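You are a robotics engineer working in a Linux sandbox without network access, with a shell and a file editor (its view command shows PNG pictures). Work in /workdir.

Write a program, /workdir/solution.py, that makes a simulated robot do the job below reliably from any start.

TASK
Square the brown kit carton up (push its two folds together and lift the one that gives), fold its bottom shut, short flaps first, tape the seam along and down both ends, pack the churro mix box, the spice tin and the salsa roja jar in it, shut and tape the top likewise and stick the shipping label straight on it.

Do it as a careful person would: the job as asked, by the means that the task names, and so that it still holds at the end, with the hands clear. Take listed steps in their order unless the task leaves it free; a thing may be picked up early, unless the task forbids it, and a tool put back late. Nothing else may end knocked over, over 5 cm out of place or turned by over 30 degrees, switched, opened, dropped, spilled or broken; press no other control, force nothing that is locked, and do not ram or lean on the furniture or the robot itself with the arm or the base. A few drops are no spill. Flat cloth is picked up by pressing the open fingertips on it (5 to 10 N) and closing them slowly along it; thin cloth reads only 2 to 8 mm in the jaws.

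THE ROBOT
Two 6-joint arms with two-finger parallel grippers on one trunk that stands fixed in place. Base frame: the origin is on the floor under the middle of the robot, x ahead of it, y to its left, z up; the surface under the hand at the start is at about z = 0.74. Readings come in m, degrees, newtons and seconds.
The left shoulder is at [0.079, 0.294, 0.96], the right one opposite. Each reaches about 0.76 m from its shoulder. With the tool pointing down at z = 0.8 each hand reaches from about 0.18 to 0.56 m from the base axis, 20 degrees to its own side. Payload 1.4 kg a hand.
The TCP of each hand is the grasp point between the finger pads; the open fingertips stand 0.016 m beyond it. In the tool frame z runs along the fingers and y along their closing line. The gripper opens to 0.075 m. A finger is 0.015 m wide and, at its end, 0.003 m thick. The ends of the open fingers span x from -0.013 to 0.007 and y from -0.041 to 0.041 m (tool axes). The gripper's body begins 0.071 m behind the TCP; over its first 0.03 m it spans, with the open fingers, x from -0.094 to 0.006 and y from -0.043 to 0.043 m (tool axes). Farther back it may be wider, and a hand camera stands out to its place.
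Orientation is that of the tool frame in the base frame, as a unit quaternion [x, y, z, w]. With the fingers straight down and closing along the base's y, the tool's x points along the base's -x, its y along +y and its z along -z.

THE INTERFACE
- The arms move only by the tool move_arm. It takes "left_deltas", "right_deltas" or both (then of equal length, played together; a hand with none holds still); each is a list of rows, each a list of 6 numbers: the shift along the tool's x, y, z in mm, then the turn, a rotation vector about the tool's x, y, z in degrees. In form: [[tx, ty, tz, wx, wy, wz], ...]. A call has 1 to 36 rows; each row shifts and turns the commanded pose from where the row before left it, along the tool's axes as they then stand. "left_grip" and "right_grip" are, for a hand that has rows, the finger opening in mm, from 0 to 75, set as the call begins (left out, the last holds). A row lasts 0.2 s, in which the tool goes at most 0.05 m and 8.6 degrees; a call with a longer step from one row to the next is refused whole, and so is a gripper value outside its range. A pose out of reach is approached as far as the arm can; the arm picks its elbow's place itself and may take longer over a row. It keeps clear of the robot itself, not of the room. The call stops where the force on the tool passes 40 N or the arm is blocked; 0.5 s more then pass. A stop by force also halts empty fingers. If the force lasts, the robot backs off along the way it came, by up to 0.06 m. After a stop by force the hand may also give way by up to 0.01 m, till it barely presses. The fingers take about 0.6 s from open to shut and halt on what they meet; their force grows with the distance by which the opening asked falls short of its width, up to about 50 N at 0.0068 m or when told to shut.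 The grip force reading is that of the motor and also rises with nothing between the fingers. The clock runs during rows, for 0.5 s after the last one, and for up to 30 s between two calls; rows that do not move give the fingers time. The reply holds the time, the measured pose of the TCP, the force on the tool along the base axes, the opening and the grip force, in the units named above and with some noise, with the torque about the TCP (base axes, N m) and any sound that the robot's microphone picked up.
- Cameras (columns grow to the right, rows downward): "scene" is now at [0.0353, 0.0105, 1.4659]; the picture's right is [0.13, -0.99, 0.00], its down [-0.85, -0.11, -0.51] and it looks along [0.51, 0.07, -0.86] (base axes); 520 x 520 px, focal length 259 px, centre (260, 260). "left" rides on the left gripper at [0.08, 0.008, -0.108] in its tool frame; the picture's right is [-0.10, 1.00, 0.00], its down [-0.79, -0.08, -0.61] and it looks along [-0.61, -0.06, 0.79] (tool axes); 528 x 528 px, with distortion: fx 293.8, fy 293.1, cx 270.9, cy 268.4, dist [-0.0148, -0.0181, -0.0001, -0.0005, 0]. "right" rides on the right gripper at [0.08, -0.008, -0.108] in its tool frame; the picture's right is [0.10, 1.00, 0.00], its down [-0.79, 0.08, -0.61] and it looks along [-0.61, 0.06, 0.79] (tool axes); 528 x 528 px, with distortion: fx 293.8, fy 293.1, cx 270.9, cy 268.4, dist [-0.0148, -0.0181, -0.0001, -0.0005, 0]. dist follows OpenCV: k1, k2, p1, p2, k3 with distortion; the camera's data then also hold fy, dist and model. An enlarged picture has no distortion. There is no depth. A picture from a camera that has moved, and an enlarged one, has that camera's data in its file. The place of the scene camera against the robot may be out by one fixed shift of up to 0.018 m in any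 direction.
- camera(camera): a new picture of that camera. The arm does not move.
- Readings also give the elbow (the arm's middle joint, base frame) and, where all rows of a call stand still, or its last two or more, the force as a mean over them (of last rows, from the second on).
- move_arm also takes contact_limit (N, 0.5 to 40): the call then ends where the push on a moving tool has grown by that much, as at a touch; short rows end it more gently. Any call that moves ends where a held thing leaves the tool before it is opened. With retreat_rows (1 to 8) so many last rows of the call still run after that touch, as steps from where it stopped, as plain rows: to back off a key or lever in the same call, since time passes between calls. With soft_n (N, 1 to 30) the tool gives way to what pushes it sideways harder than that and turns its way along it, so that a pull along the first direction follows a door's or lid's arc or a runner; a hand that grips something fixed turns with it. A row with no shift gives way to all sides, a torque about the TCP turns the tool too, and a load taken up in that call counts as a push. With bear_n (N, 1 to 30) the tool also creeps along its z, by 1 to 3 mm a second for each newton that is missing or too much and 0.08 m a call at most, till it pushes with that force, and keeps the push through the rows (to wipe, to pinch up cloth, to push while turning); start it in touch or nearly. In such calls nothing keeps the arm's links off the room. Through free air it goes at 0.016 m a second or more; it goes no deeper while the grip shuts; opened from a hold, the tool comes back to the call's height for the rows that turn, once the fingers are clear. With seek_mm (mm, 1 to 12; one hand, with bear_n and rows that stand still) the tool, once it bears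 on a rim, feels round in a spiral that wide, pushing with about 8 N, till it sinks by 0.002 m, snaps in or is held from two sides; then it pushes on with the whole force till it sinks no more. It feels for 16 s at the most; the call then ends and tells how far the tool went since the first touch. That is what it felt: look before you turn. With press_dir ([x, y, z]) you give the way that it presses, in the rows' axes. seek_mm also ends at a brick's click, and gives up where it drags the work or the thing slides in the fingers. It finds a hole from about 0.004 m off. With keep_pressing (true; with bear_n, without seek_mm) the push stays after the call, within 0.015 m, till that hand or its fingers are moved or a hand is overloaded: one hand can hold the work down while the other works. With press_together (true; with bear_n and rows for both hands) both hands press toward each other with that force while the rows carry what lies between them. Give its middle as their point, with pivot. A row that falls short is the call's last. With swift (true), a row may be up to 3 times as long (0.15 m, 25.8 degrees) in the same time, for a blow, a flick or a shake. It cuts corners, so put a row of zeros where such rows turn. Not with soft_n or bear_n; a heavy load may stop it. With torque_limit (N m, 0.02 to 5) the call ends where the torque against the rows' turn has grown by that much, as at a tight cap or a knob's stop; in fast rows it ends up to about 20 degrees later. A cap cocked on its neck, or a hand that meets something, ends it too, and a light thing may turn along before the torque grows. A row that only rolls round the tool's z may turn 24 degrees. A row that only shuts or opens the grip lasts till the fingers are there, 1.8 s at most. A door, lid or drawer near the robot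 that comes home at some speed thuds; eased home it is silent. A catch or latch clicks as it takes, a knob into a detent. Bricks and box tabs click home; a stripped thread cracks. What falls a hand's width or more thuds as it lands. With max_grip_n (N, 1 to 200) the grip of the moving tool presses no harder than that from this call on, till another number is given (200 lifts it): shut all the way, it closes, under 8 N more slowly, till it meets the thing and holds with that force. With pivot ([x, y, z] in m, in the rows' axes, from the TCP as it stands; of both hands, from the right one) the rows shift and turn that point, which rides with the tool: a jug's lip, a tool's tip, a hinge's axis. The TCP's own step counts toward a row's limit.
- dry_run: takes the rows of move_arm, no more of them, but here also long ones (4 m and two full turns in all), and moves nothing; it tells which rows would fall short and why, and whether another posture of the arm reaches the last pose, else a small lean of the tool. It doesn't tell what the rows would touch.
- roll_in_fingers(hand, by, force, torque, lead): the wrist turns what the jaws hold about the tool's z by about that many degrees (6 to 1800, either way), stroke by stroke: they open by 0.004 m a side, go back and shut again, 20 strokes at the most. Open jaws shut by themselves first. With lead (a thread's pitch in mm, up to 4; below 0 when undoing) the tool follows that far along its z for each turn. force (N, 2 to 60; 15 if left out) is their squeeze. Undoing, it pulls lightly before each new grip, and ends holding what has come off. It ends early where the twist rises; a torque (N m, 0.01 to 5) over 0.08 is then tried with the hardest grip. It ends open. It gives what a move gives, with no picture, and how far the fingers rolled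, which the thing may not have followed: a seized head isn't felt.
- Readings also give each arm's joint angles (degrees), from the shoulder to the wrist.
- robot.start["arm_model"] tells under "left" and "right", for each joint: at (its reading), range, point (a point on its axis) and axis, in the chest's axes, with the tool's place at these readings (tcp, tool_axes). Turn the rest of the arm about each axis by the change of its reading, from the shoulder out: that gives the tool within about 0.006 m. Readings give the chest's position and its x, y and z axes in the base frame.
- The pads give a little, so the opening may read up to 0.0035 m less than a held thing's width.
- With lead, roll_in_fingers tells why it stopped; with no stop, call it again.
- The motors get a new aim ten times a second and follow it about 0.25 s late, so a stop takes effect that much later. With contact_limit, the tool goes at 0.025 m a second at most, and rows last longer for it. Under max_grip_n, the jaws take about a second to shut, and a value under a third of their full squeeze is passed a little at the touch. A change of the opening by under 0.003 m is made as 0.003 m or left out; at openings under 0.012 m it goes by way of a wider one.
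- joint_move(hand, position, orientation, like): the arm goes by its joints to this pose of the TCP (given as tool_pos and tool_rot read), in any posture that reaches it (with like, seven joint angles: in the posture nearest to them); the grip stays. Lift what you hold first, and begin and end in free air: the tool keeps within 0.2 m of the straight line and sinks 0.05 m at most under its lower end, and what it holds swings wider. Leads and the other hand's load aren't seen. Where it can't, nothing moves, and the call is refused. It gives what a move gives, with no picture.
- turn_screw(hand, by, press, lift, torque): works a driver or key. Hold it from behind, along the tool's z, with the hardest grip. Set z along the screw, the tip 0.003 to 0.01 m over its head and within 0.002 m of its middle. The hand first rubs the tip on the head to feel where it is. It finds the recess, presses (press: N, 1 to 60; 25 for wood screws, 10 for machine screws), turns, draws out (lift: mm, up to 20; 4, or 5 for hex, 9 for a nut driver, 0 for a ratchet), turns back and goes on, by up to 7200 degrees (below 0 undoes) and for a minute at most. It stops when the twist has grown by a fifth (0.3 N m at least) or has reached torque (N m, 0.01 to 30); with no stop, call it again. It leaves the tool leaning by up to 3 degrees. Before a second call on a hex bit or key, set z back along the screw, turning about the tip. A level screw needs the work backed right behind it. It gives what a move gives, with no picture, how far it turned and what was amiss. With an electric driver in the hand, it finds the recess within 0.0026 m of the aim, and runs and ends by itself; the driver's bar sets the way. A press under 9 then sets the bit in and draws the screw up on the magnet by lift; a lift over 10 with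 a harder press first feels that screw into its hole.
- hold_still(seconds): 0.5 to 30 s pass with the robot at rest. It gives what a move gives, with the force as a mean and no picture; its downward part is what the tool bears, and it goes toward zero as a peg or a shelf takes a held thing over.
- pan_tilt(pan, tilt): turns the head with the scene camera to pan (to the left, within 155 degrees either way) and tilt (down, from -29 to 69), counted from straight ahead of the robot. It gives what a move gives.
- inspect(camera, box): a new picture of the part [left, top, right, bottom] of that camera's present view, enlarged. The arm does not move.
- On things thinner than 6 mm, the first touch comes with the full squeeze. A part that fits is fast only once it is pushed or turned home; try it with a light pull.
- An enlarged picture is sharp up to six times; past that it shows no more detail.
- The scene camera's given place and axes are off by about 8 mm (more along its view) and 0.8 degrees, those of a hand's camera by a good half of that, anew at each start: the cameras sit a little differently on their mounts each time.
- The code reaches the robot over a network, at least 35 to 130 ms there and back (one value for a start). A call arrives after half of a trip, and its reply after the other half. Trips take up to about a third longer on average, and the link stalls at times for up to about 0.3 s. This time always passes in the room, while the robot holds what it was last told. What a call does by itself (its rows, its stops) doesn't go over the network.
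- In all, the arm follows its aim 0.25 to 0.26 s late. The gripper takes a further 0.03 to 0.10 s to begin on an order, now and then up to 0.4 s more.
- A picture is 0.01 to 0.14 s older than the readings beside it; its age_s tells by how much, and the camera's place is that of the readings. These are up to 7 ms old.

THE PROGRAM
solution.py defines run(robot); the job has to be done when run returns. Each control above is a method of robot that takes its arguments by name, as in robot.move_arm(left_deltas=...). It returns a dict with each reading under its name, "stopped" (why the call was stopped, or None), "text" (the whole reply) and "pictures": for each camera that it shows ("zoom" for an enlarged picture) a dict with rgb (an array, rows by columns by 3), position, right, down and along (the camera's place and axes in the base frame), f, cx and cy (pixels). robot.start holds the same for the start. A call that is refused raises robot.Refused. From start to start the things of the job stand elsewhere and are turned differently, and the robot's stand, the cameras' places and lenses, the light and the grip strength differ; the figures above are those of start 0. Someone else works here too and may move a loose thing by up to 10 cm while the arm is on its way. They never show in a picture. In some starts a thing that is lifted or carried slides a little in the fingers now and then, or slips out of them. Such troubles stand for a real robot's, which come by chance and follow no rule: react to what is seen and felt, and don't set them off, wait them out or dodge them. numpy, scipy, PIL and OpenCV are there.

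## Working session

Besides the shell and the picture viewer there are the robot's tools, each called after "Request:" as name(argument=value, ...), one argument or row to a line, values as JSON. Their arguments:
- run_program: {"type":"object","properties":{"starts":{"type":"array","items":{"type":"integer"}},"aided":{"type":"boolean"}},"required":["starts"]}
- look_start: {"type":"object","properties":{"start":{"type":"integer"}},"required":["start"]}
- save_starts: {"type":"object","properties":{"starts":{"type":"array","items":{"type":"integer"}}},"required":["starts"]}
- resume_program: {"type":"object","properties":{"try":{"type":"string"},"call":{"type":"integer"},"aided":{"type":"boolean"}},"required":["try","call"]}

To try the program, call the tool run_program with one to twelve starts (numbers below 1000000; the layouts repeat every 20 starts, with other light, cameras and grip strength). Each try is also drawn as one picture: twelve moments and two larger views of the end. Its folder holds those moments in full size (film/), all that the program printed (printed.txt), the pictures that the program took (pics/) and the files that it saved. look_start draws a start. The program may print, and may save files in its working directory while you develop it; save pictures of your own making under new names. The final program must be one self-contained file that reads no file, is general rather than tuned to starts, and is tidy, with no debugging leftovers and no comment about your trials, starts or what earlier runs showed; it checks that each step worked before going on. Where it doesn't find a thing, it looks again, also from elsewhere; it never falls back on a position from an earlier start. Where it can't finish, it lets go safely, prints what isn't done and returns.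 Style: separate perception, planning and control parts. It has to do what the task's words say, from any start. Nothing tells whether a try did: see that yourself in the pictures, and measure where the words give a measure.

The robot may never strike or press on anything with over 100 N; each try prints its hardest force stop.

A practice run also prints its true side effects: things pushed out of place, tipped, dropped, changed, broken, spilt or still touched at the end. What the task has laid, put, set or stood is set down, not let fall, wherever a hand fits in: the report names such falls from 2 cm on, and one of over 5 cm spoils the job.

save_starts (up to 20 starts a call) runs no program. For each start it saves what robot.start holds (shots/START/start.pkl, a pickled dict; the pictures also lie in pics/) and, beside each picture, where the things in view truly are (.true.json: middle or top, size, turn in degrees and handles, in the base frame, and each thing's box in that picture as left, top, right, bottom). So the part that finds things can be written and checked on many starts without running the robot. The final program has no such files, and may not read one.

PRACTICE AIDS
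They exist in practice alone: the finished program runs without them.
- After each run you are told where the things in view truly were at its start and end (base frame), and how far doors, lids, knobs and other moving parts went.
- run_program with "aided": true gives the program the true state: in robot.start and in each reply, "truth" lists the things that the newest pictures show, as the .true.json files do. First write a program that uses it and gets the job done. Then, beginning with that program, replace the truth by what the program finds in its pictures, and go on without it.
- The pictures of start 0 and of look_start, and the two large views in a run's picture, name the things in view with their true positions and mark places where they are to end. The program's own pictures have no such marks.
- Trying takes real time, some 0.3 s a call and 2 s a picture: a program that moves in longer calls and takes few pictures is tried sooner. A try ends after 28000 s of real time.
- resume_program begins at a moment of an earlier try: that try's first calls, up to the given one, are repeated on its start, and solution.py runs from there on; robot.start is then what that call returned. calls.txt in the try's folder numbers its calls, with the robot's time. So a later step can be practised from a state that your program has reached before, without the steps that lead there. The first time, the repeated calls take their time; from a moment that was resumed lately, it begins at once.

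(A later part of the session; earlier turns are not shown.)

```bash
cd /workdir; cat src/80_job.py
```

```text
# ======================================================================================
# Control: the steps of the job
# ======================================================================================

ATTEMPTS = 7


def in_step(steps):
    """From a list of aims for both hands to a list for each hand."""
    return {hand: [step[hand] for step in steps] for hand in HANDS}


def leaning_into(T, push, slack):
    """A fingertip that pushes sideways stays behind its reading by the slack of the wrist."""
    return shifted(T, slack * push * [1, 1, 0])


class Job(Bench):
    def __init__(self, robot):
        super().__init__(robot)
        self.places = None
        self.creased = False  # whether the upper short flaps stay level
        self.taped = 0  # how many parts of the tape's way are done
        self.labelled = False

    def fixtures(self):
        return self.room.without("carton", GUN, *GOODS)

    def weight(self):
        return CARTON_WEIGHT + sum(WEIGHTS[name] for name in self.packed)

    # ---- making room ----

    def parking(self, name, swept):
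        """Places for one of the goods outside the swept part; best are those that will do until it is packed."""
        start, packing = self.poses[name], Carton(self.places.packing, ON_BOTTOM)
        goals = free_places(name, start[:2, 3], self.table, self.room.without(name, "table"), swept)
        costs = effort(goals, start) - 4 * goals[:, 1, 3] + 2 * (self.places.late.room(name, goals) < .012)
        best = np.argsort(costs)[:400]
        goals, costs = goals[best], costs[best]
        if len(goals):
            solids = self.room.without(name, "carton") + sheets(packing.faces())
            picks = packing_picks(name, goals, *plan_packing_grasps(packing, name, []), solids).max((1, 2))
            costs = costs - np.clip(picks, -.5, 1.2)
        return goals, costs

    def hemmed_in(self, name):
        """Whether the open carton will keep the left hand from one of the goods."""
        solids = self.fixtures() + sheets(Carton(self.places.packing, ON_BOTTOM).faces())
        return handling(LEFT, self.poses[name][None], grasps(name)[0], solids).max() < .3

    def clear(self, swept):
        """Moves the goods out of the swept part of the table, in whichever order works, and the gun if need be."""
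        failure = None
        for name in 2 * sorted(set(GOODS) - set(self.packed), key=lambda name: -self.poses[name][1, 3]):
            if swept.room(name, self.poses[name]) < .004 or self.hemmed_in(name):
                try:
                    plan_transfer(name, self.poses[name], *self.parking(name, swept), self.room.without(name))
                except Failure as error:
                    failure = error
                    continue
                self.carry(name, lambda: self.parking(name, swept))
        if any(swept.room(name, self.poses[name]) < -.012 for name in set(GOODS) - set(self.packed)):
            raise failure or Failure("the goods are in the way")
        if swept.hits(GUN, self.poses[GUN]):
            self.move_gun(swept)

    def handiness(self, poses):
        """The merit of taking the gun with the grasp for taping, at each of these poses."""
        solids = self.room.without(GUN, "carton") + sheets(Carton(self.places.taping, ON_FLAPS).faces())
        return handling(RIGHT, poses, TAPING_GRASP[None], solids)[:, 0]

    def move_gun(self, swept):
        """Lays the gun clear of the swept part, and handy for taping if it can."""
        def choose():
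            goals = free_places(GUN, self.poses[GUN][:2, 3], self.table, self.room.without(GUN, "table"), swept, .35)
            handy, room = self.handiness(goals), self.places.late.room(GUN, goals)
            return goals, effort(goals, self.poses[GUN]) + 1.5 * (handy < .4) - np.clip(handy, -2, .8) / 2 - 15 * np.minimum(room, .02)

        self.carry(GUN, choose, [RIGHT])

    def stage_gun(self):
        for _ in range(2):
            if self.handiness(self.poses[GUN][None])[0] < .15:
                self.move_gun(Swept(cartons=[self.carton, Carton(self.places.taping, ON_FLAPS)]))

    def return_gun(self):
        """Lays the gun where it was taken from, by way of another place if no one grasp suits both."""
        def choose():
            shifts = np.array(list(itertools.product((-.012, 0, .012), (-.012, 0, .012), (-6, 0, 6))))
            goals = [resting(GUN, *(place_of(home) + shift)) for shift in shifts]
            stops = free_places(GUN, home[:2, 3], self.table, self.room.without(GUN, "table"), Swept(), .15)
            return np.array([*goals, *stops]), np.r_[np.abs(shifts) @ [15, 15, .03], 4 + 5 * effort(stops, home)]

        home = self.homes.get(GUN)
        for _ in range(4):
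            if home is None or all(gap(self.poses[GUN] @ pose(point), home @ pose(point))[0] < .03 for point in (0 * X, ROLL)):
                return
            self.carry(GUN, choose, [RIGHT])
        raise Failure("the tape gun is not back in its place")

    # ---- squaring ----

    def slide_flat(self, goal):
        """Draws the flat carton to the goal under the fingertips."""
        rig = self.rig
        strokes, width = planned(*plan_sliding(self.carton, goal, self.table, self.room.without("carton")), "reach the flat carton")
        self.rest(*set(HANDS) - set(strokes))
        rig.travel({hand: shifted(poses[0], .03 * Z) for hand, poses in strokes.items()}, dict.fromkeys(strokes, width))
        self.expect_carton()
        for hand, poses in strokes.items():
            force = 5 * (.4 * unit(poses[-1][:3, 3] - poses[0][:3, 3]) - Z)
            strokes[hand] = [poses[0], Aim(poses[0], -5 * Z), *(Aim(T, force) for T in poses[1:]), poses[-1], shifted(poses[-1], .03 * Z)]
        rig.stroke(strokes, speed=.08)
        self.note_carton(goal)
        self.rest(*strokes)
        self.see_carton()

    def square_up(self):
        """Makes room, brings the flat carton within reach of both hands and squares it."""
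        def plan(solids):
            return next(plan_squaring([self.carton.place], self.table, solids))

        if self.carton.corner > 76:
            return
        if self.places is None or self.carton.corner < 12 and self.carton.off(self.places.flat) > .03 < self.carton.off(self.places.squaring):
            self.places = Places(self.carton.but(corner=FLAT), self.table, self.fixtures(), self.room.solids[GUN])
        places = self.places
        self.clear(places.early)
        for slides in range(4):
            near = self.carton.off(places.squaring) < .025 + .01 * slides and abs(self.carton.place[2] - places.squaring[2]) < 4 + 2 * slides
            least = min(places.squaring_score - .4 * (1 + slides) if near else np.inf, 0 if self.carton.corner > 12 else np.inf)
            styles, score = plan(self.fixtures())
            if plan(self.room.without("carton"))[1] <= least < score:
                self.clear(places.early + squaring_sweep(self.carton, styles))
            styles, score = plan(self.room.without("carton"))
            if score > least:
                return self.square(styles)
            self.slide_flat(Carton(places.squaring, corner=FLAT))
        raise Failure("the flat carton does not come to its place")

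    def break_open(self, styles):
        """Feels for the table beside both folds, pushes the carton against the left fingertip and lifts the right fold."""
        rig, carton = self.rig, self.carton
        floors = dict.fromkeys(HANDS, 0.)

        def on_floor(*steps):
            return in_step([{hand: Aim(shifted(aim.T, floors[hand] * Z), aim.force, aim.at) for hand, aim in step.items()} for step in steps])

        rig.travel({hand: aim.T for hand, aim in skidding(carton, styles, .014, .04).items()}, {LEFT: 0, RIGHT: SKID})
        self.expect_carton()
        for _ in range(2):
            rig.stroke(on_floor(skidding(carton, styles, .014, 0, 0, 2.5)), speed=.08)
            floors = {hand: np.clip(floors[hand] - rig.lag(hand)[2], -.012, .012) for hand in HANDS}
        along = carton.ground[:3, 0]
        carton = carton.but(place=carton.place - (.014 + rig.lag(LEFT) @ along) * along)
        self.note_carton(carton)
        steps = [skidding(carton, styles, 0, 0, push, 2.5) for push in (0, 5, 8, 13)]
        for step, up, push in zip(steps[2:], (.04, .05), (8, 13)):
            step[RIGHT] = fold_aim(carton, RIGHT, styles[RIGHT], .257, up, (-push, 0))
        rig.stroke(on_floor(*steps), speed=.04)

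    def square(self, styles):
        """Raises the right fold and bends the corners past square until they stay so."""
        rig = self.rig
        if self.carton.corner < 12:
            self.break_open(styles)
            carton = self.carton
        else:
            carton = self.carton
            rig.travel({hand: aim.T for hand, aim in raising(carton, styles, carton.corner, 0, .02).items()}, {LEFT: 0, RIGHT: SKID})
            rig.stroke(in_step([raising(carton, styles, carton.corner, 0)]), speed=.06)
        rig.stroke(in_step([raising(carton, styles, max(corner, carton.corner), push) for corner, push in ((35, 13), (50, 9))]), speed=.06)
        if np.linalg.norm(np.subtract(*(apply(rig.tool(hand), FOLD_TIPS[hand]) for hand in HANDS))) > .35:
            raise Failure("the carton did not open")
        rig.stroke(in_step([raising(carton, styles, *step) for step in ((70, 5), (90, 3), (112, 3), (133, 3.5))]), speed=.08)
        rig.pause(5)
        steps = [raising(carton, styles, corner, 0, .018) for corner in (115, 95, 70)]
        self.note_carton(Carton(carton.place))
        rig.stroke(in_step(steps + [{hand: backed(aim.T, .04) for hand, aim in steps[-1].items()}]), speed=.15)
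        self.see_carton(*self.other_states())
        if self.carton.corner <= 76:
            raise Failure("the carton does not stay square")

    # ---- turning ----

    def turn(self, goal, angle):
        """Takes the carton by its ends, rolls it about its length and sets it down at the goal."""
        rig, start = self.rig, self.carton
        poses, lengthwise, width = planned(*plan_turning(start, goal, angle, self.room.without("carton")), "turn the carton")
        squeeze = SQUEEZE + len(self.packed)

        def aims(k, off=0., push=0., lift=0.):
            return {hand: Aim(shifted(poses[hand][k], -SIDE[hand] * off * lengthwise[k]), SIDE[hand] * push * lengthwise[k] + lift * Z)
                    for hand in HANDS}

        rig.travel({hand: aim.T for hand, aim in aims(0, .025).items()}, {LEFT: width, RIGHT: 0})
        self.expect_carton()
        rig.stroke(in_step([aims(0), aims(0, 0, squeeze)]), speed=.06)
        if abs((rig.lag(LEFT) - rig.lag(RIGHT)) @ lengthwise[0]) > .022:
            raise Failure("the hands did not meet the carton's ends")
        rig.stroke(in_step([aims(k, 0, squeeze, self.weight() / 2) for k in range(1, len(lengthwise) - 1)] + [aims(-1, 0, squeeze)]), speed=.1)
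        self.note_carton(goal)
        rig.stroke(in_step([aims(-1), aims(-1, .03)]), speed=.08)
        if not self.see_carton(*[start.but(place=goal.place)] * bool(angle)) or self.carton.stance != goal.stance:
            raise Failure("the carton did not turn")

    def grip_flap(self, hand, T):
        self.rig.stroke({hand: [T]})
        self.rig.grip({hand: 0}, max_grip_n=200)
        if not .0012 < self.rig.widths[hand] < .008:
            raise Failure("the jaws missed a flap")

    def lead(self, goal, plan, force):
        """Takes the carton by a flap and leads it to the goal, with a force for its weight or friction."""
        rig, start = self.rig, self.carton
        hand, (*poses, entry, exit) = planned(*plan, "take the carton by a flap")
        self.rest(OTHER[hand])
        rig.travel({hand: entry}, {hand: LEADING_GAP})
        self.expect_carton()
        self.grip_flap(hand, poses[0])
        rig.stroke({hand: [*(Aim(T, force) for T in poses[1:-1]), poses[-1]]}, speed=.1)
        self.note_carton(goal)
        rig.grip({hand: LEADING_GAP})
        rig.stroke({hand: [exit]}, speed=.2)
        if not self.see_carton(*[start.but(place=goal.place)] * (start.stance != goal.stance)) or self.carton.stance != goal.stance:
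            raise Failure("the carton did not follow the hand")

    def shift(self, place, within=.02):
        """Slides the carton to a place, by a flap or else between both hands."""
        for tries in range(3):
            if self.carton.off(place) > within + .008 * tries:
                goal = self.carton.but(place=place)
                plan = plan_leading(self.carton, goal, self.room.without("carton"))
                if plan[1] > -9 or self.carton.loose and self.carton.short.min() < 80:
                    self.lead(goal, plan, self.weight() / 2 * unit(goal.T[:3, 3] - self.carton.T[:3, 3]))
                else:
                    self.turn(goal, 0)

    def roll_up(self, handy):
        """Stands the lying carton on its far end, after sliding it to the handy place or near it if need be."""
        solids = self.room.without("carton")

        def score(place):
            goal = self.carton.but(place=place)
            leading = plan_leading(self.carton, goal, solids)[1] + .5 if goal.loose else 1
            return min(self.places.upright(goal, solids)[1], leading, 100 * clearance(surface_points(goal.faces()), .005, solids[1:]))

        if self.places.upright(self.carton, solids)[1] < -.3:
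            self.shift(max(handy + np.array([(0, 0, 0), (.02, -.04, -5), (.04, -.08, -5), (.04, 0, 0)]), key=score), .012)
        goal = self.places.upright(self.carton, solids)[0]
        self.lead(goal, plan_standing(self.carton, goal, solids), self.weight() * Z)

    def stand_up(self):
        """Stands the squared carton bottom up."""
        if self.carton.stance == LYING:
            self.square_up()
            self.roll_up(self.places.squaring + DRIFT)

    def turn_over(self):
        """Stands the carton on its taped bottom, in two quarter turns."""
        lying = Carton(self.places.turning, short=90, long=90)
        if self.carton.stance == ON_FLAPS:
            self.clear(self.places.turning_over_sweep(self.fixtures(), self.room.solids[GUN]))
            if plan_turning(self.carton, lying, -90, self.room.without("carton"))[1] < .1:
                self.shift(lying.place, .012)
            self.turn(lying, -90)
        if self.carton.stance == LYING:
            self.roll_up(lying.place)

    # ---- folding and taping ----

    def fold(self, hand, poses, pushes, backing):
        """Folds a long flap step by step as it gives. The other hand may back the carton, and then feels how far it sways."""
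        rig, other, (along, across) = self.rig, OTHER[hand], self.carton.lid[:3, :2].T
        flap, inward, last = np.equal(LONG, LONG[hand == LEFT]), unit(pushes[0] * [1, 1, 0]), len(poses) - 1
        least = 6 if self.carton.long[flap][0] < 5 else 2.5
        rig.stroke({hand: poses[:1], **({other: [backing]} if backing else {})})
        origin, sway, farther, force, steps = rig.lag(other), np.zeros(3), 0., (least + .5) * pushes[1], [1]
< truncated lines 282-355 >
                self.shift(max(self.places.folding, key=score))
            if uncreased:
                self.crease(uncreased[0])
            else:
                self.overbend_short_flaps()
                self.creased = True

    def shut_long_flaps(self):
        """Folds the far long flap and pins it, then folds the near one; the left hand stays on both."""
        rig, across = self.rig, self.carton.lid[:3, 1]
        grip, poses, pushes, spreading = planned(*plan_long_flaps(self.carton, self.room.without("carton")), "shut the long flaps")
        *far, above = poses[RIGHT]
        if self.carton.long[1] > 15:
            grip = shifted(grip, .045 * Z)
        rig.travel({LEFT: shifted(grip, .055 * Z), RIGHT: above}, {LEFT: GRIPPING_GAP, RIGHT: 0})
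        self.expect_carton()
        rig.stroke({LEFT: [grip]})
        origin = rig.lag(LEFT)
        rig.grip({LEFT: .001}, max_grip_n=200)
        gripped = rig.widths[LEFT] > .0015
        self.fold(RIGHT, far, pushes[RIGHT], Aim(grip, -4 * Z) if gripped else None)
        pin = Aim(rig.aims[RIGHT].T, -PINNING * Z)
        rig.stroke({LEFT: [grip], RIGHT: [pin]})
        if rig.lag(RIGHT)[2] > .018:
            raise Failure("the fingers have slipped off a long flap")
        drift = gripped * (origin - rig.lag(LEFT)) @ across * across
        self.note_carton(self.carton.but(place=self.carton.place + drift))
        if not gripped:
            place = self.carton.place
            self.see_carton()
            drift = (self.carton.place - place) * [1, 1, 0]
            rig.travel({LEFT: shifted(grip, drift)})
        *near, above = [shifted(T, drift) for T in poses[LEFT]]
        rig.grip({LEFT: .03})
        rig.stroke({LEFT: [shifted(grip, .055 * Z + drift)]}, speed=.15)
        rig.stroke({LEFT: [raised(LEFT, above, .03), above]}, speed=.2, turning=40, openings={LEFT: 0})
        drift = drift + self.fold(LEFT, near, pushes[LEFT], pin)
        spreading = [Aim(shifted(T, drift), -force * Z) for T, force in zip(spreading, SPREADING)]
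        rig.stroke({LEFT: spreading[:2], RIGHT: [pin]})
        lack = np.clip(rig.lag(LEFT) @ across, 0, .022)
        rig.stroke({LEFT: [Aim(shifted(aim.T, -lack / 2 * across), aim.force) for aim in spreading[2:]]}, openings={LEFT: HOLDING_GAP + lack})
        rig.lift_off(RIGHT)
        if abs(rig.lag(LEFT)[2]) > .012 or abs(rig.lag(LEFT) @ across) > .014:
            raise Failure("the long flaps do not lie flat")
        self.note_carton(self.carton.but(short=90, long=90))

    def take_gun(self):
        for _ in range(3):
            self.stage_gun()
            try:
                if self.take(RIGHT, GUN, TAPING_GRASP):
                    return
            except Stopped:
                if self.rig.loads[RIGHT]:
                    raise
                self.rig.stroke({RIGHT: [backed(self.rig.tool(RIGHT), APPROACH)]}, openings={RIGHT: OPEN}, max_grip_n=200)
                self.find(GUN)
        raise Failure("the tape gun could not be picked up")

    def measure_for_taping(self):
        """Measures the carton with the camera of the hand that is to guide the gun."""
        seen = self.see_carton()
        carton, fit = self.sight_carton(self.carton, hand=RIGHT)
        if fit > SURE:
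            self.note_carton(carton)
        elif not seen:
            raise Failure("the carton is not to be seen")

    def lay(self, roller, part, places):
        """Rolls one of the four parts of the tape on; a part that was done before makes no sound."""
        if not self.rig.aims[RIGHT].force.any():
            roller.land(*places[0])
        roller.roll(places, part < self.taped)
        self.taped = max(self.taped, part + 1)
        self.note_carton(roller.carton)

    def tape(self):
        """Runs one strip up the right wall, along the seam and down the left wall, and cuts it."""
        rig, roller = self.rig, Roller(self.rig, self.carton)
        wall, first_half, second_half = TAPE_WAY
        if self.taped < 2:
            roller.come(*first_half[0])
            roller.feel(*first_half[0])
            roller.glide((*first_half[0], .014), (-END - BEND / 2, 106, .025), (-END - BEND, 110, .028), (*wall[0], .025), (*wall[0], .01))
            self.lay(roller, 0, wall)
            roller.glide(wall[-1], (-END - BEND, 110, .01), (-END - BEND / 2, 106, .014), (*first_half[0], .012))
            self.lay(roller, 1, first_half)
            self.lift_left()
        else:
            roller.come(*second_half[0])
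        self.lay(roller, 2, second_half)
        last, hold = planned(*plan_taping(self.carton, self.room.without("carton")), "hold the carton against the roller")
        roller.glide(second_half[-1], (END, last, .012), (END + BEND / 2, last, .02), (END + BEND, last, .022))
        rig.travel({LEFT: shifted(hold.T, .03 * Z)}, {LEFT: 0})
        rig.stroke({LEFT: [hold.T, Aim(hold.T, hold.force * Z), hold]})
        roller.glide((END + BEND, last, .03), (BRINK, last, .025), (BRINK, last, .006))
        self.lay(roller, 3, [(BRINK, last), (TAIL, last)])
        roller.glide((TAIL, last), (TAIL + .01, last, .008))
        self.lift_left()
        roller.glide(*CUTTING)

    def lift_left(self):
        self.rig.lift_off(LEFT)
        self.rest(LEFT)

    def seal(self):
        """Folds the upper end shut, short flaps first, and tapes it."""
        if self.taped < 4:
            self.stage_gun()
            self.fold_short_flaps()
            if self.carton.off(self.places.taping) > .035 or tapability(self.carton, self.room.without("carton")) < 0:
                with contextlib.suppress(NoWay):
                    self.shift(self.places.taping, .012)
            if self.taped < 2:
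                self.shut_long_flaps()
            self.measure_for_taping()
            self.take_gun()
            self.tape()
            self.put(RIGHT, self.poses[GUN])
        self.see_carton(self.carton.but(long=SPRUNG))
        self.taped = 0
        if self.carton.long.min() < 80:
            raise Failure("the tape does not hold the flaps")
        self.creased = False

    # ---- packing and labelling ----

    def pick_for_packing(self, name, beside):
        """Picks one of the goods up with a grasp that leaves room in the carton, after laying it handier if need be."""
        grips, rooms = plan_packing_grasps(self.carton, name, beside)

        def handier():
            goals = free_places(name, self.poses[name][:2, 3], self.table, self.room.without(name, "table"), Swept(cartons=[self.carton]))
            goals = goals[np.argsort(effort(goals, self.poses[name]) - 4 * goals[:, 1, 3])[:600]]
            picks = packing_picks(name, goals, grips, rooms, self.room.without(name)).max((1, 2))
            return goals[picks > -9], effort(goals[picks > -9], self.poses[name]) - picks[picks > -9]

        for _ in range(4):
            scores = packing_picks(name, self.poses[name][None], grips, rooms, self.room.without(name))[0]
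            side, k = np.unravel_index(scores.argmax(), scores.shape)
            if scores.max() <= -9:
                self.carry(name, handier)
            elif self.take(LEFT, name, symmetries(name)[side] @ grips[k]):
                self.rig.loads[LEFT].T = self.rig.loads[LEFT].T @ symmetries(name)[side]
                return grips[k]
        raise Failure(f"the {name} could not be picked up")

    def pack(self, name):
        """Sets one of the goods down on the carton's floor."""
        rig = self.rig
        if name in self.packed:
            return
        if self.carton.off(self.places.packing) > .05 or roominess(self.carton) < roominess(self.carton.but(place=self.places.packing)) - .002:
            self.shift(self.places.packing, .012)
        self.rest(RIGHT)
        beside = [s for other, T in self.packed.items() for s in thing_solids(other, self.carton.ground @ T)]
        grip = self.pick_for_packing(name, beside)
        self.see_carton()
        way = plan_packing_way(self.carton, name, grip, beside)
        rig.travel({LEFT: way[-1]})
        self.expect_carton()
        for level, legs in ((5, way[5:4:-1]), (2, way[4:1:-1]), (0, way[1::-1])):
            rig.stroke({LEFT: legs}, speed=.09)
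            if level == 2:
                rig.settle(LEFT)
            if rig.lag(LEFT)[2] < -.018:
                rig.stroke({LEFT: way[level + 1:]})
                raise Failure(f"the {name} does not go down into the carton")
        if not rig.holds(LEFT):
            raise Failure(f"the {name} has slipped out of the fingers")
        self.packed[name] = resting_in(name, inv(self.carton.ground) @ rig.tool(LEFT) @ rig.loads[LEFT].T)
        rig.loads[LEFT] = None
        rig.grip({LEFT: gripped_width(name) + .012}, max_grip_n=200)
        rig.stroke({LEFT: way[1:]}, speed=.15)

    def label_on_feeder(self):
        return self.confirm(LABEL, [self.rig.view("scene", apply(self.poses[LABEL], CORNERS * .11))], self.poses[LABEL])

    def label_on_carton(self):
        """The label's place on the carton's top, if it is there."""
        lid = self.carton.lid @ pose(BOARD * Z)
        for hand in (None, RIGHT):
            view = self.look_from(hand, lid[:3, 3]) if hand else self.rig.view("scene", apply(lid, CORNERS * [.16, .12, .02]))
            place, fit = fit_thing([view], LABEL, self.carton.place - [0, 0, 90], (.05, .05, 15), pose((lid[2, 3] - SHAPES[LABEL][1]) * Z))
            if fit > LIKELY:
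                return place_of(inv(self.carton.ground) @ planar(*place, TABLE))

    def pinch_label(self, pinch):
        """Takes the label by its overhang and lifts it; the fingers go in deeper each time that it stays behind."""
        rig, label = self.rig, self.poses[LABEL]
        rig.travel({LEFT: backed(label @ pinch, .045)}, {LEFT: PINCH_GAP})
        shift, fit = find_label_shift(rig.view(LEFT), label)
        if fit < SURE and not self.label_on_feeder():
            raise Failure("the label is not where it was")
        for deeper in (.004, .009, .014):
            at = label @ pose((fit > SURE) * shift @ label[:3, :3] * [1, .5, 1] + [0, deeper, -DROOP]) @ pinch
            rig.stroke({LEFT: [backed(at, .035)]}, speed=.08)
            rig.settle(LEFT)
            rig.stroke({LEFT: [at]}, speed=.08)
            rig.grip({LEFT: 0}, wait=.6)
            rig.stroke({LEFT: [shifted(at, .015 * Z), shifted(at, .07 * Z)]}, speed=.06)
            shift, fit = find_label_shift(rig.view(LEFT), label)
            if fit < .6:
                return
            rig.stroke({LEFT: [backed(shifted(at, .07 * Z), .045)]}, openings={LEFT: PINCH_GAP})
        raise Failure("the fingers miss the label")

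    def lay_label(self):
        """Lays the label along the seam and presses it on."""
        rig = self.rig

        def plan(carton):
            return plan_label(self.poses[LABEL], carton, self.room.without(LABEL, "carton"))

        if plan(self.carton)[1] < .35:
            self.shift(max(self.places.labelling, key=lambda place: plan(self.carton.but(place=place))[1]))
        self.rest(*HANDS)
        if not self.label_on_feeder():
            self.find(LABEL, around(self.poses[LABEL], .13))
        pinch, held, spot, laying, taps = planned(*plan(self.carton), "stick the label on")
        self.pinch_label(pinch)
        del self.room.solids[LABEL]
        rig.loads[LEFT] = Load(LABEL, held)
        rig.travel({LEFT: laying[0]})
        if self.label_on_feeder():
            rig.loads[LEFT] = None
            raise Failure("the fingers missed the label")
        self.expect_carton()
        rig.stroke({LEFT: laying[1:]}, speed=.05)
        rig.loads[LEFT], self.labelled = None, True
        rig.travel({RIGHT: shifted(taps[0], .03 * Z)}, {RIGHT: .04})
        rig.stroke({RIGHT: [taps[0], Aim(taps[0], -TAPPING * Z)]}, speed=.08)
        rig.grip({LEFT: .008})
        away = shifted(laying[-1], -.03 * spot[:3, 1])
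        rig.stroke({LEFT: [away, raised(LEFT, away, .04)]}, speed=.05)
        self.rest(LEFT)
        for width in (.056, .016):
            rig.stroke({RIGHT: [rig.aims[RIGHT].T, shifted(rig.aims[RIGHT].T, .012 * Z)]})
            rig.grip({RIGHT: width})
            rig.stroke({RIGHT: [aim for T in taps for aim in (shifted(T, .01 * Z), T, Aim(T, -TAPPING * Z), Aim(T, -TAPPING * Z), T, shifted(T, .01 * Z))]})
            taps = taps[::-1]
        rig.stroke({RIGHT: [raised(RIGHT, taps[0], .05)]})

    def stick_label(self):
        if not self.labelled:
            self.lay_label()
        self.rest(*HANDS)
        self.see_carton()
        place = self.label_on_carton()
        if place is None:
            self.find(LABEL, around(self.poses[LABEL], .06))
            self.labelled = False
            raise Failure("the label has stayed on the feeder")
        if abs(wrap(place[2] + 90, 180)) > 10:
            print("The label has come to lie askew.")

    # ---- the whole job ----

    def other_states(self):
        """What else the carton may look like after a step that went amiss."""
        carton = self.carton
        if carton.stance == LYING and carton.loose:
            return [carton.but(corner=corner) for corner in (FLAT, 25, 45, 65, 90)] + [Carton(carton.place, ON_FLAPS)]
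        if carton.stance == LYING:
            return [Carton(carton.place, ON_BOTTOM), Carton(carton.place, ON_FLAPS, short=90, long=90)]
        states = [carton.but(long=SPRUNG if carton.long.min() > 80 else 90)] * bool(self.taped)
        if carton.loose:
            return states + [Carton(carton.place, corner=corner) for corner in (60, 90) if carton.short.max() < 20]
        return states + [Carton(carton.place, short=90, long=90)] * (not self.packed)

    def recover(self):
        if self.creased and self.taped < 2:
            self.note_carton(self.carton.but(long=np.minimum(self.carton.long, SPRUNG)))
        self.let_go()
        if self.places:
            self.see_carton(*self.other_states())
            if self.carton.long.min() < 80:
                self.taped = min(self.taped, 1)
        for name in sorted(set(self.fallen) - set(self.packed)):
            self.retrieve(name)

    def attempt(self, step, *arguments):
        """Does a step, with a fresh look and a new beginning where it fails."""
        for tries in itertools.count(1):
            try:
                if tries > 1:
                    self.recover()
                return step(*arguments)
            except Failure:
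                if tries == ATTEMPTS:
                    raise

    def steps(self):
        return [("finding the things", self.survey), ("squaring the carton", self.square_up),
                ("standing it bottom up", self.stand_up), ("shutting and taping its bottom", self.seal),
                ("turning it over", self.turn_over), *((f"packing the {name}", self.pack, name) for name in GOODS),
                ("shutting and taping its top", self.seal), ("sticking the label on", self.stick_label),
                ("putting the tape gun back", self.return_gun)]
```

```bash
cd /workdir; cat src/60_rig.py; cat /tmp/ed.py; cat /tmp/p3.py
```

```text
# ======================================================================================
# Control: the robot, moved in true (calibrated) poses
# ======================================================================================

ROW_TIME, ROW_SHIFT, ROW_TURN, ROWS_A_CALL = .2, .048, 8.2, 36
SAGGING = .061  # an arm that ends its rows much farther than this below its command counts as blocked


class Stopped(Failure):
    """The robot ended a move early."""


class Load:
    """What a hand carries: its name, its pose in the tool frame, its weight and where that acts."""

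    def __init__(self, name, T, weight=0., middle=(0, 0, 0)):
        self.name, self.T, self.weight, self.middle = name, T, weight, apply(T, middle)


class Rig:
    def __init__(self, robot, room):
        self.robot, self.room, self.calibration = robot, room, Calibration()
        self.reply, self.read_poses, self.readings, self.widths = {}, {}, {}, {}
        self.read(robot.start)
        self.commanded = dict(self.read_poses)
        self.aims = {hand: Aim(self.tool(hand)) for hand in HANDS}
        self.shares = dict.fromkeys(HANDS, 1.)  # of the aims' forces
        self.openings = dict(self.widths)
        self.loads = {hand: None for hand in HANDS}
        self.routes = {hand: [] for hand in HANDS}
        self.scene = robot.start["pictures"]["scene"]

    def read(self, reply):
        self.reply = reply
        for hand in HANDS:
            self.read_poses[hand] = pose(reply[hand + "_tool_pos"], Rotation.from_quat(reply[hand + "_tool_rot"]).as_matrix())
            self.readings[hand] = np.delete(reply[hand + "_joint angles"], 2)
            exact = inverse(hand, self.read_poses[hand])[0]
            if np.abs(exact - self.readings[hand]).max() < .5:
                self.readings[hand] = exact
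            self.widths[hand] = reply[hand + "_gripper_width"]

    def angles(self, hand):
        return self.readings[hand] + self.calibration.offsets[hand]

    def tool(self, hand):
        return forward(hand, self.angles(hand))

    def balls(self, hand, width=None):
        load = self.loads[hand]
        carried = thing_balls(load.name, load.T) if load else NO_BALLS
        return np.vstack([hand_balls(self.widths[hand] if width is None else width), carried])

    def body(self, hand):
        return arm_balls(hand, self.angles(hand), self.balls(hand))

    def recalibrate(self, calibration):
        self.calibration = calibration
        self.aims = {hand: Aim(self.tool(hand)) for hand in HANDS}

    def command_for(self, hand, q, aim=None, share=1.):
        """The pose to command so that the arm comes to rest at the true angles q, with a share of the aim's force."""
        ahead = q - self.calibration.offsets[hand]
        if self.loads[hand]:
            ahead = ahead + give(hand, q, self.loads[hand].middle, self.loads[hand].weight * Z)
        if aim is not None and aim.force.any():
            ahead = ahead + share * straining(hand, q, aim.at, aim.force)[0]
        return forward(hand, np.clip(ahead, LIMITS[:, 0] + .5, LIMITS[:, 1] - .5))

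    def rows(self, hand, poses):
        steps = [inv(a) @ b for a, b in zip([self.commanded[hand], *poses], poses)]
        return [np.r_[1000 * step[:3, 3], rotation_vector(step[:3, :3])].tolist() for step in steps]

    def send(self, commands, openings=None, tries=2, **options):
        """Plays equally long lists of commanded poses, one per row; it goes on where an arm has only stuck for a moment."""
        for first in range(0, max(len(poses) for poses in commands.values()), ROWS_A_CALL):
            call = dict(options)
            for hand, poses in commands.items():
                poses = poses[first:first + ROWS_A_CALL]
                call[hand + "_deltas"], self.commanded[hand] = self.rows(hand, poses), poses[-1]
                if first == 0 and hand in (openings or {}):
                    self.openings[hand] = openings[hand]
                    call[hand + "_grip"] = 1000 * float(openings[hand])
            self.read(self.robot.move_arm(**call))
            stop = self.reply["stopped"]
            if stop:
                held, self.commanded = self.commanded, dict(self.read_poses)
                blocked = re.search(r"row (\d+) \((\w+) hand.*blocked", stop)
                if blocked and tries and blocked[2] in commands:
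                    hand, rest = blocked[2], {hand: poses[first + int(blocked[1]) - 1:] for hand, poses in commands.items()}
                    if gap(self.commanded[hand], rest[hand][0])[0] < .06:
                        rest.setdefault(OTHER[hand], [held[OTHER[hand]]] * len(rest[hand]))
                        return self.send(self.paced(rest), None, tries - 1, **options)
                self.halt()

    def halt(self):
        self.commanded, self.aims = dict(self.read_poses), {hand: Aim(self.tool(hand)) for hand in HANDS}
        raise Stopped(self.reply["stopped"])

    def sags(self, hand, T):
        return self.loads[hand] and gap(self.command_for(hand, inverse(hand, T)[0]), T)[0] > SAGGING

    def drive(self, commands, openings=None, **options):
        """Plays the commands as rows, but goes by the joints where an arm comes to hover with a load that makes it sag."""
        for hand, poses in list(commands.items()):
            if not self.aims[hand].force.any() and self.sags(hand, self.aims[hand].T):
                first = max([k + 1 for k, T in enumerate(poses[:-1]) if not self.sags(hand, T)], default=0)
                if first:
                    self.send({hand: poses[:first]}, **options)
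                for T in commands.pop(hand)[first:]:
                    if not self.restate(hand, T):
                        self.send(self.paced({hand: [T]}))
        if commands:
            self.send(commands, openings, **options)

    def crowded(self, commands, openings):
        """Whether the robot would cut the rows short because a commanded arm meets the other one or the trunk."""
        bodies = [arm_balls(hand, inverse(hand, np.array(commands.get(hand, [self.commanded[hand]])))[0],
                            hand_balls(max(self.widths[hand], openings.get(hand, 0)))) for hand in HANDS]
        if apart(*bodies).min() > .03 and all(clearance(*body, PLATFORM).min() > .008 for body in bodies):
            return False
        rows = {hand + "_deltas": self.rows(hand, poses[::-1 - len(poses) // 12][::-1]) for hand, poses in commands.items()}
        return "would meet" in self.robot.dry_run(**rows)["text"]

    def along(self, paths, share, speed, turning):
        """The commands, row by row, that take the hands through their aims with a share of the forces."""
        commands = {hand: [] for hand in paths}
        last, aims = dict(self.commanded), dict(self.aims)

        def command(hand, aim):
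            return self.command_for(hand, reaching(hand, aim.T), aim, share)

        for k in range(max(len(path) for path in paths.values())):
            goals = {hand: path[min(k, len(path) - 1)] for hand, path in paths.items()}
            ends = {hand: command(hand, aim) for hand, aim in goals.items()}
            spans = np.array([gap(last[hand], ends[hand]) for hand in paths]).max(0)
            count = max(1, int(np.ceil((spans / [speed, turning]).max() / ROW_TIME - .1)))
            for hand in paths:
                drift = inv(command(hand, aims[hand])) @ last[hand]
                for t in np.arange(1, count + 1) / count:
                    commands[hand].append(command(hand, aims[hand].toward(goals[hand], t)) @ between(drift, np.eye(4), t))
            last.update(ends)
            aims.update(goals)
        return commands

    def stroke(self, paths, speed=.12, turning=35, openings=None, wait=0., heedless=False, **options):
        """Takes the hands through their lists of aims or poses, in step and in straight lines; with less force where they crowd."""
        paths = {hand: [a if isinstance(a, Aim) else Aim(a) for a in path] for hand, path in paths.items()}
        pressing = {hand: [aim] for hand, aim in self.aims.items() if aim.force.any()}
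        for share in (1, .88, .76, .64, .5):
            commands = self.along(paths if share == 1 else {**pressing, **paths}, share, speed, turning)
            if heedless or not self.crowded(commands, openings or {}):
                break
        else:
            raise Failure("the robot is in its own way")
        self.aims.update({hand: path[-1] for hand, path in paths.items()})
        self.shares.update(dict.fromkeys(commands, share))
        rest = round(wait / ROW_TIME)
        self.drive(self.paced({hand: poses + poses[-1:] * rest for hand, poses in commands.items()}), openings, **options)

    def relax(self):
        """Ends all pressing, and reckons anew from where the hands then are."""
        self.stroke({hand: [self.tool(hand)] for hand in HANDS}, heedless=True)
        for hand in HANDS:
            if gap(self.tool(hand), self.aims[hand].T)[0] > .012:
                self.commanded[hand], self.aims[hand] = self.command_for(hand, self.angles(hand)), Aim(self.tool(hand))

    def paced(self, commands, factor=1):
        """Splits the rows that are too long."""
        result = {hand: [] for hand in commands}
        last = dict(self.commanded)
        for poses in zip(*commands.values()):
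            spans = np.array([gap(last[hand], T) for hand, T in zip(commands, poses)]).max(0)
            count = int((spans / [ROW_SHIFT, ROW_TURN]).max() / factor) + 1
            for hand, T in zip(commands, poses):
                result[hand] += [between(last[hand], T, (k + 1) / count) for k in range(count)]
                last[hand] = T
        return result

    def grip(self, openings, wait=.4, **options):
        self.send({hand: [self.commanded[hand]] * max(1, round(wait / ROW_TIME)) for hand in openings}, openings, **options)

    def pause(self, seconds):
        while seconds > .4:
            self.read(self.robot.hold_still(seconds=min(seconds, 30.)))
            seconds -= 30

    def travel(self, goals, openings=None):
        """Brings the hands to their poses through free air, together where they can."""
        changes = {hand: width for hand, width in (openings or {}).items() if abs(width - self.openings[hand]) > .001}
        if changes:
            self.grip(changes, .2, max_grip_n=200)
        solids = self.room.without()
        balls = {hand: self.balls(hand, changes.get(hand)) for hand in HANDS}
        targets = {hand: reaching(hand, T) for hand, T in goals.items()}
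        for order in itertools.permutations(goals):
            at, routes = {hand: self.angles(hand) for hand in HANDS}, {}
            try:
                for hand in order:
                    other = arm_balls(OTHER[hand], at[OTHER[hand]], balls[OTHER[hand]])
                    routes[hand] = find_route(hand, at[hand], targets[hand], balls[hand], solids, other, self.routes[hand])
                    at[hand] = targets[hand]
                break
            except Failure:
                if order[-1] == next(iter(goals)):
                    raise
        self.routes.update(routes)
        pace = 1 if any(self.loads[hand] for hand in goals) else 2
        rows = {hand: self.timed(hand, route, pace) for hand, route in routes.items()}
        if len(rows) == 2:
            first, second = order
            for delay in range(len(rows[first]) + 1):
                timing = {first: rows[first], second: rows[second][:1] * delay + rows[second]}
                count = max(len(q) for q in timing.values())
                timing = {hand: np.array(q + q[-1:] * (count - len(q))) for hand, q in timing.items()}
                if apart(*(arm_balls(hand, timing[hand], balls[hand]) for hand in HANDS)).min() > .03:
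                    break
            rows = timing
        commands = {hand: [self.command_for(hand, q) for q in angles[1:]] for hand, angles in rows.items()}
        self.aims.update({hand: Aim(T) for hand, T in goals.items()})
        self.drive(self.paced(commands, pace), **({"swift": True} if pace > 1 else {}))
        for hand, T in goals.items():
            if (np.array(gap(self.tool(hand), T)) > np.array([.007, 2.5]) * (2 if self.loads[hand] else 1)).any():
                self.restate(hand, self.commanded[hand])
            if (np.array(gap(self.tool(hand), T)) > [.025, 10]).any():
                raise Failure(f"the {hand} hand does not arrive")

    def restate(self, hand, T):
        """Gives the commanded pose outright, if the robot takes it; rows only add to it, and it is lost at every stop."""
        try:
            self.read(self.robot.joint_move(hand=hand, position=T[:3, 3].tolist(), like=list(self.reply[hand + "_joint angles"]),
                                            orientation=Rotation.from_matrix(T[:3, :3]).as_quat().tolist()))
        except self.robot.Refused:
            return False
        self.commanded[hand] = T
        if self.reply["stopped"]:
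            self.halt()
        return True

    @staticmethod
    def timed(hand, route, pace):
        """The joint angles at each row of a route, slower around its corners."""
        rows = [route[0]]
        for a, b in zip(route, route[1:]):
            tools = forward(hand, np.linspace(a, b, 9))
            span = max((np.array(gap(p, q)) / [ROW_SHIFT, ROW_TURN]).max() for p, q in zip(tools, tools[1:])) * 8.3
            steps = np.ones(int(span / pace) + 1 + (pace > 1))
            steps[[0, -1]] = 1 / pace
            rows += [a + (b - a) * t for t in np.cumsum(steps) / steps.sum()]
        return rows

    def settle(self, *hands, within=.002):
        """Moves hands that stand in free air by what they still lack to their aims."""
        commands = {}
        for hand in hands:
            lack = self.aims[hand].T @ inv(self.tool(hand))
            distance, angle = gap(self.aims[hand].T, self.tool(hand))
            if distance > within or angle > 1.5:
                commands[hand] = [lack @ self.commanded[hand]]
        if commands:
            self.send(self.paced(commands))

    def holds(self, hand):
        """Whether the jaws are still as far apart as their load keeps them."""
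        load = self.loads[hand]
        return load is not None and (load.name == LABEL or abs(self.widths[hand] - gripped_width(load.name, load.T[1, :3])) < .007)

    def idle(self, hand):
        return self.loads[hand] is None and not self.aims[hand].force.any()

    def lag(self, hand):
        """From where the aimed point of the tool is to where it should be."""
        aim = self.aims[hand]
        return apply(aim.T, aim.at) - apply(self.tool(hand), aim.at)

    def exerted(self, hand):
        """The force that the aimed point of the tool exerts, judged by the yielding of the joints."""
        aim, q = self.aims[hand], self.angles(hand)
        share = self.shares[hand] * straining(hand, q, aim.at, aim.force)[1]
        return share * aim.force + np.linalg.solve(compliance(hand, q, aim.at), self.lag(hand))

    def lift_off(self, hand, height=.04):
        """Ends a downward press where the hand has come to be, so that it drags nothing along."""
        here = shifted(self.aims[hand].T, -self.lag(hand) * [1, 1, 0])
        self.stroke({hand: [here, raised(hand, here, height)]}, speed=.15)

    def heard(self, sound):
        return any(sound in line.partition("heard:")[2] for line in self.reply["text"].splitlines())

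    def force_for(self, hand, shift):
        """The force that takes the aimed point of the tool most of this way against a steady resistance."""
        return np.linalg.solve(compliance(hand, self.angles(hand), self.aims[hand].at) + .001 * np.eye(3), shift)

    def face_table(self):
        """Turns the head, where the scene camera rides on it, to the middle of the table."""
        if "head pan, tilt" in self.robot.start:
            self.read(self.robot.pan_tilt(pan=-15, tilt=57))
            self.scene = self.robot.camera(camera="scene")["pictures"]["scene"]

    def view(self, camera, around=None, bare=()):
        """A new view; the scene camera's is enlarged to the given points. What a bare hand holds is not masked."""
        if around is None:
            picture = self.robot.camera(camera=camera)["pictures"][camera]
        else:
            whole = View("scene", self.scene, picture_pose(self.scene) @ self.calibration.errors["scene"])
            uv, size = whole.project(around), np.array(whole.rgb.shape[1::-1])
            low, high = np.clip(uv.min(0), 0, size - 60), np.clip(uv.max(0), 60, size)
            picture = self.robot.inspect(camera="scene", box=[int(c) for c in (*low, *high)])["pictures"]["zoom"]
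        view = View(camera, picture, picture_pose(picture))
        view.readings = dict(self.readings)
        view.mount = view.T if camera == "scene" else inv(self.read_poses[camera]) @ view.T
        view.T = self.calibration.camera_pose(view)
        for hand in HANDS:
            view.hide(*(arm_balls(hand, self.angles(hand), hand_balls(self.widths[hand])) if hand in bare else self.body(hand)))
        if camera == "scene" and np.linalg.norm(view.T[:2, 3]) > .2:
            view.hide(np.linspace([0, 0, .6], [0, 0, 1.45], 30), np.full(30, .035))
            view.hide(np.array([[.03, y, 1.47] for y in (-.05, 0, .05)]), np.full(3, .06))
        return view
def sub(path, old, new):
    path='/workdir/src/'+[f for f in __import__('os').listdir('/workdir/src') if f.startswith(path)][0]
    s=open(path).read(); assert s.count(old)==1,(path,old[:60],s.count(old)); open(path,'w').write(s.replace(old,new))
def cut(path, start, end, new):
    path='/workdir/src/'+[f for f in __import__('os').listdir('/workdir/src') if f.startswith(path)][0]
    s=open(path).read(); assert s.count(start)==1,(path,start,s.count(start)); a=s.index(start); b=s.index(end,a+1); open(path,'w').write(s[:a]+new+s[b:])
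import sys;sys.path.insert(0,'/workdir/lib')
from harness import *
import core,inspect,time
src=inspect.getsource(core.plan_long_flaps)
def variant(shares,rolls,target):
    s=src.replace('(1, 1, 1, .7, .35, 0)',str(shares)).replace('(0, 15, 30, 42)',str(rolls))
    s=s.replace('usable = awkward(pushes) < .8',f'awk = np.abs(np.degrees(np.arcsin(-pushes[:, :3, 2])) - {target}).max(1) / 15;usable = awk < .8;awk=awk[usable]')
    s=s.replace('graded(merits, awkward(pushes) + 1 + right','graded(merits, awk + 1 + right')
    g=dict(core.__dict__);exec(s,g);return g['plan_long_flaps']
for s,ck in ((31,2),(24,7)):
    job,_,_=pickle.load(open(f'runs/063_start{s}/ck_{ck}.pkl','rb'))
    c=job.carton.but(place=job.places.taping,short=90,corner=90)
    for shares,rolls,target in (((1,1,1,1,.5,0),(15,30,36,42,50),50),((1,1,1,1,.5,0),(15,30,36,42,50),56),((1,1,1,1,.5,0),(15,30,36,42,50),62),((1,1,1,.9,.5,0),(15,30,36,42,50),62)):
        t=time.time();plan,score=variant(shares,rolls,target)(c,job.room.without('carton'))
        print(s,ck,shares,target,'%.2f'%score,'%.1fs'%(time.time()-t))
        if plan is None: continue
        grip,poses,pushes,sp=plan;R=c.lid[:3,:3]
        for k in (2,3,4,5):
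            T=inv(c.lid)@poses[RIGHT][k];print('   ',k,'tip',n0(apply(T,fingertip())*1e3),'z',T[:3,2].round(2),'x',T[:3,0].round(2),'push %.0f'%np.degrees(np.arcsin(-pushes[RIGHT][k][2])),'margin %.0f'%inverse(RIGHT,poses[RIGHT][k])[1])
```

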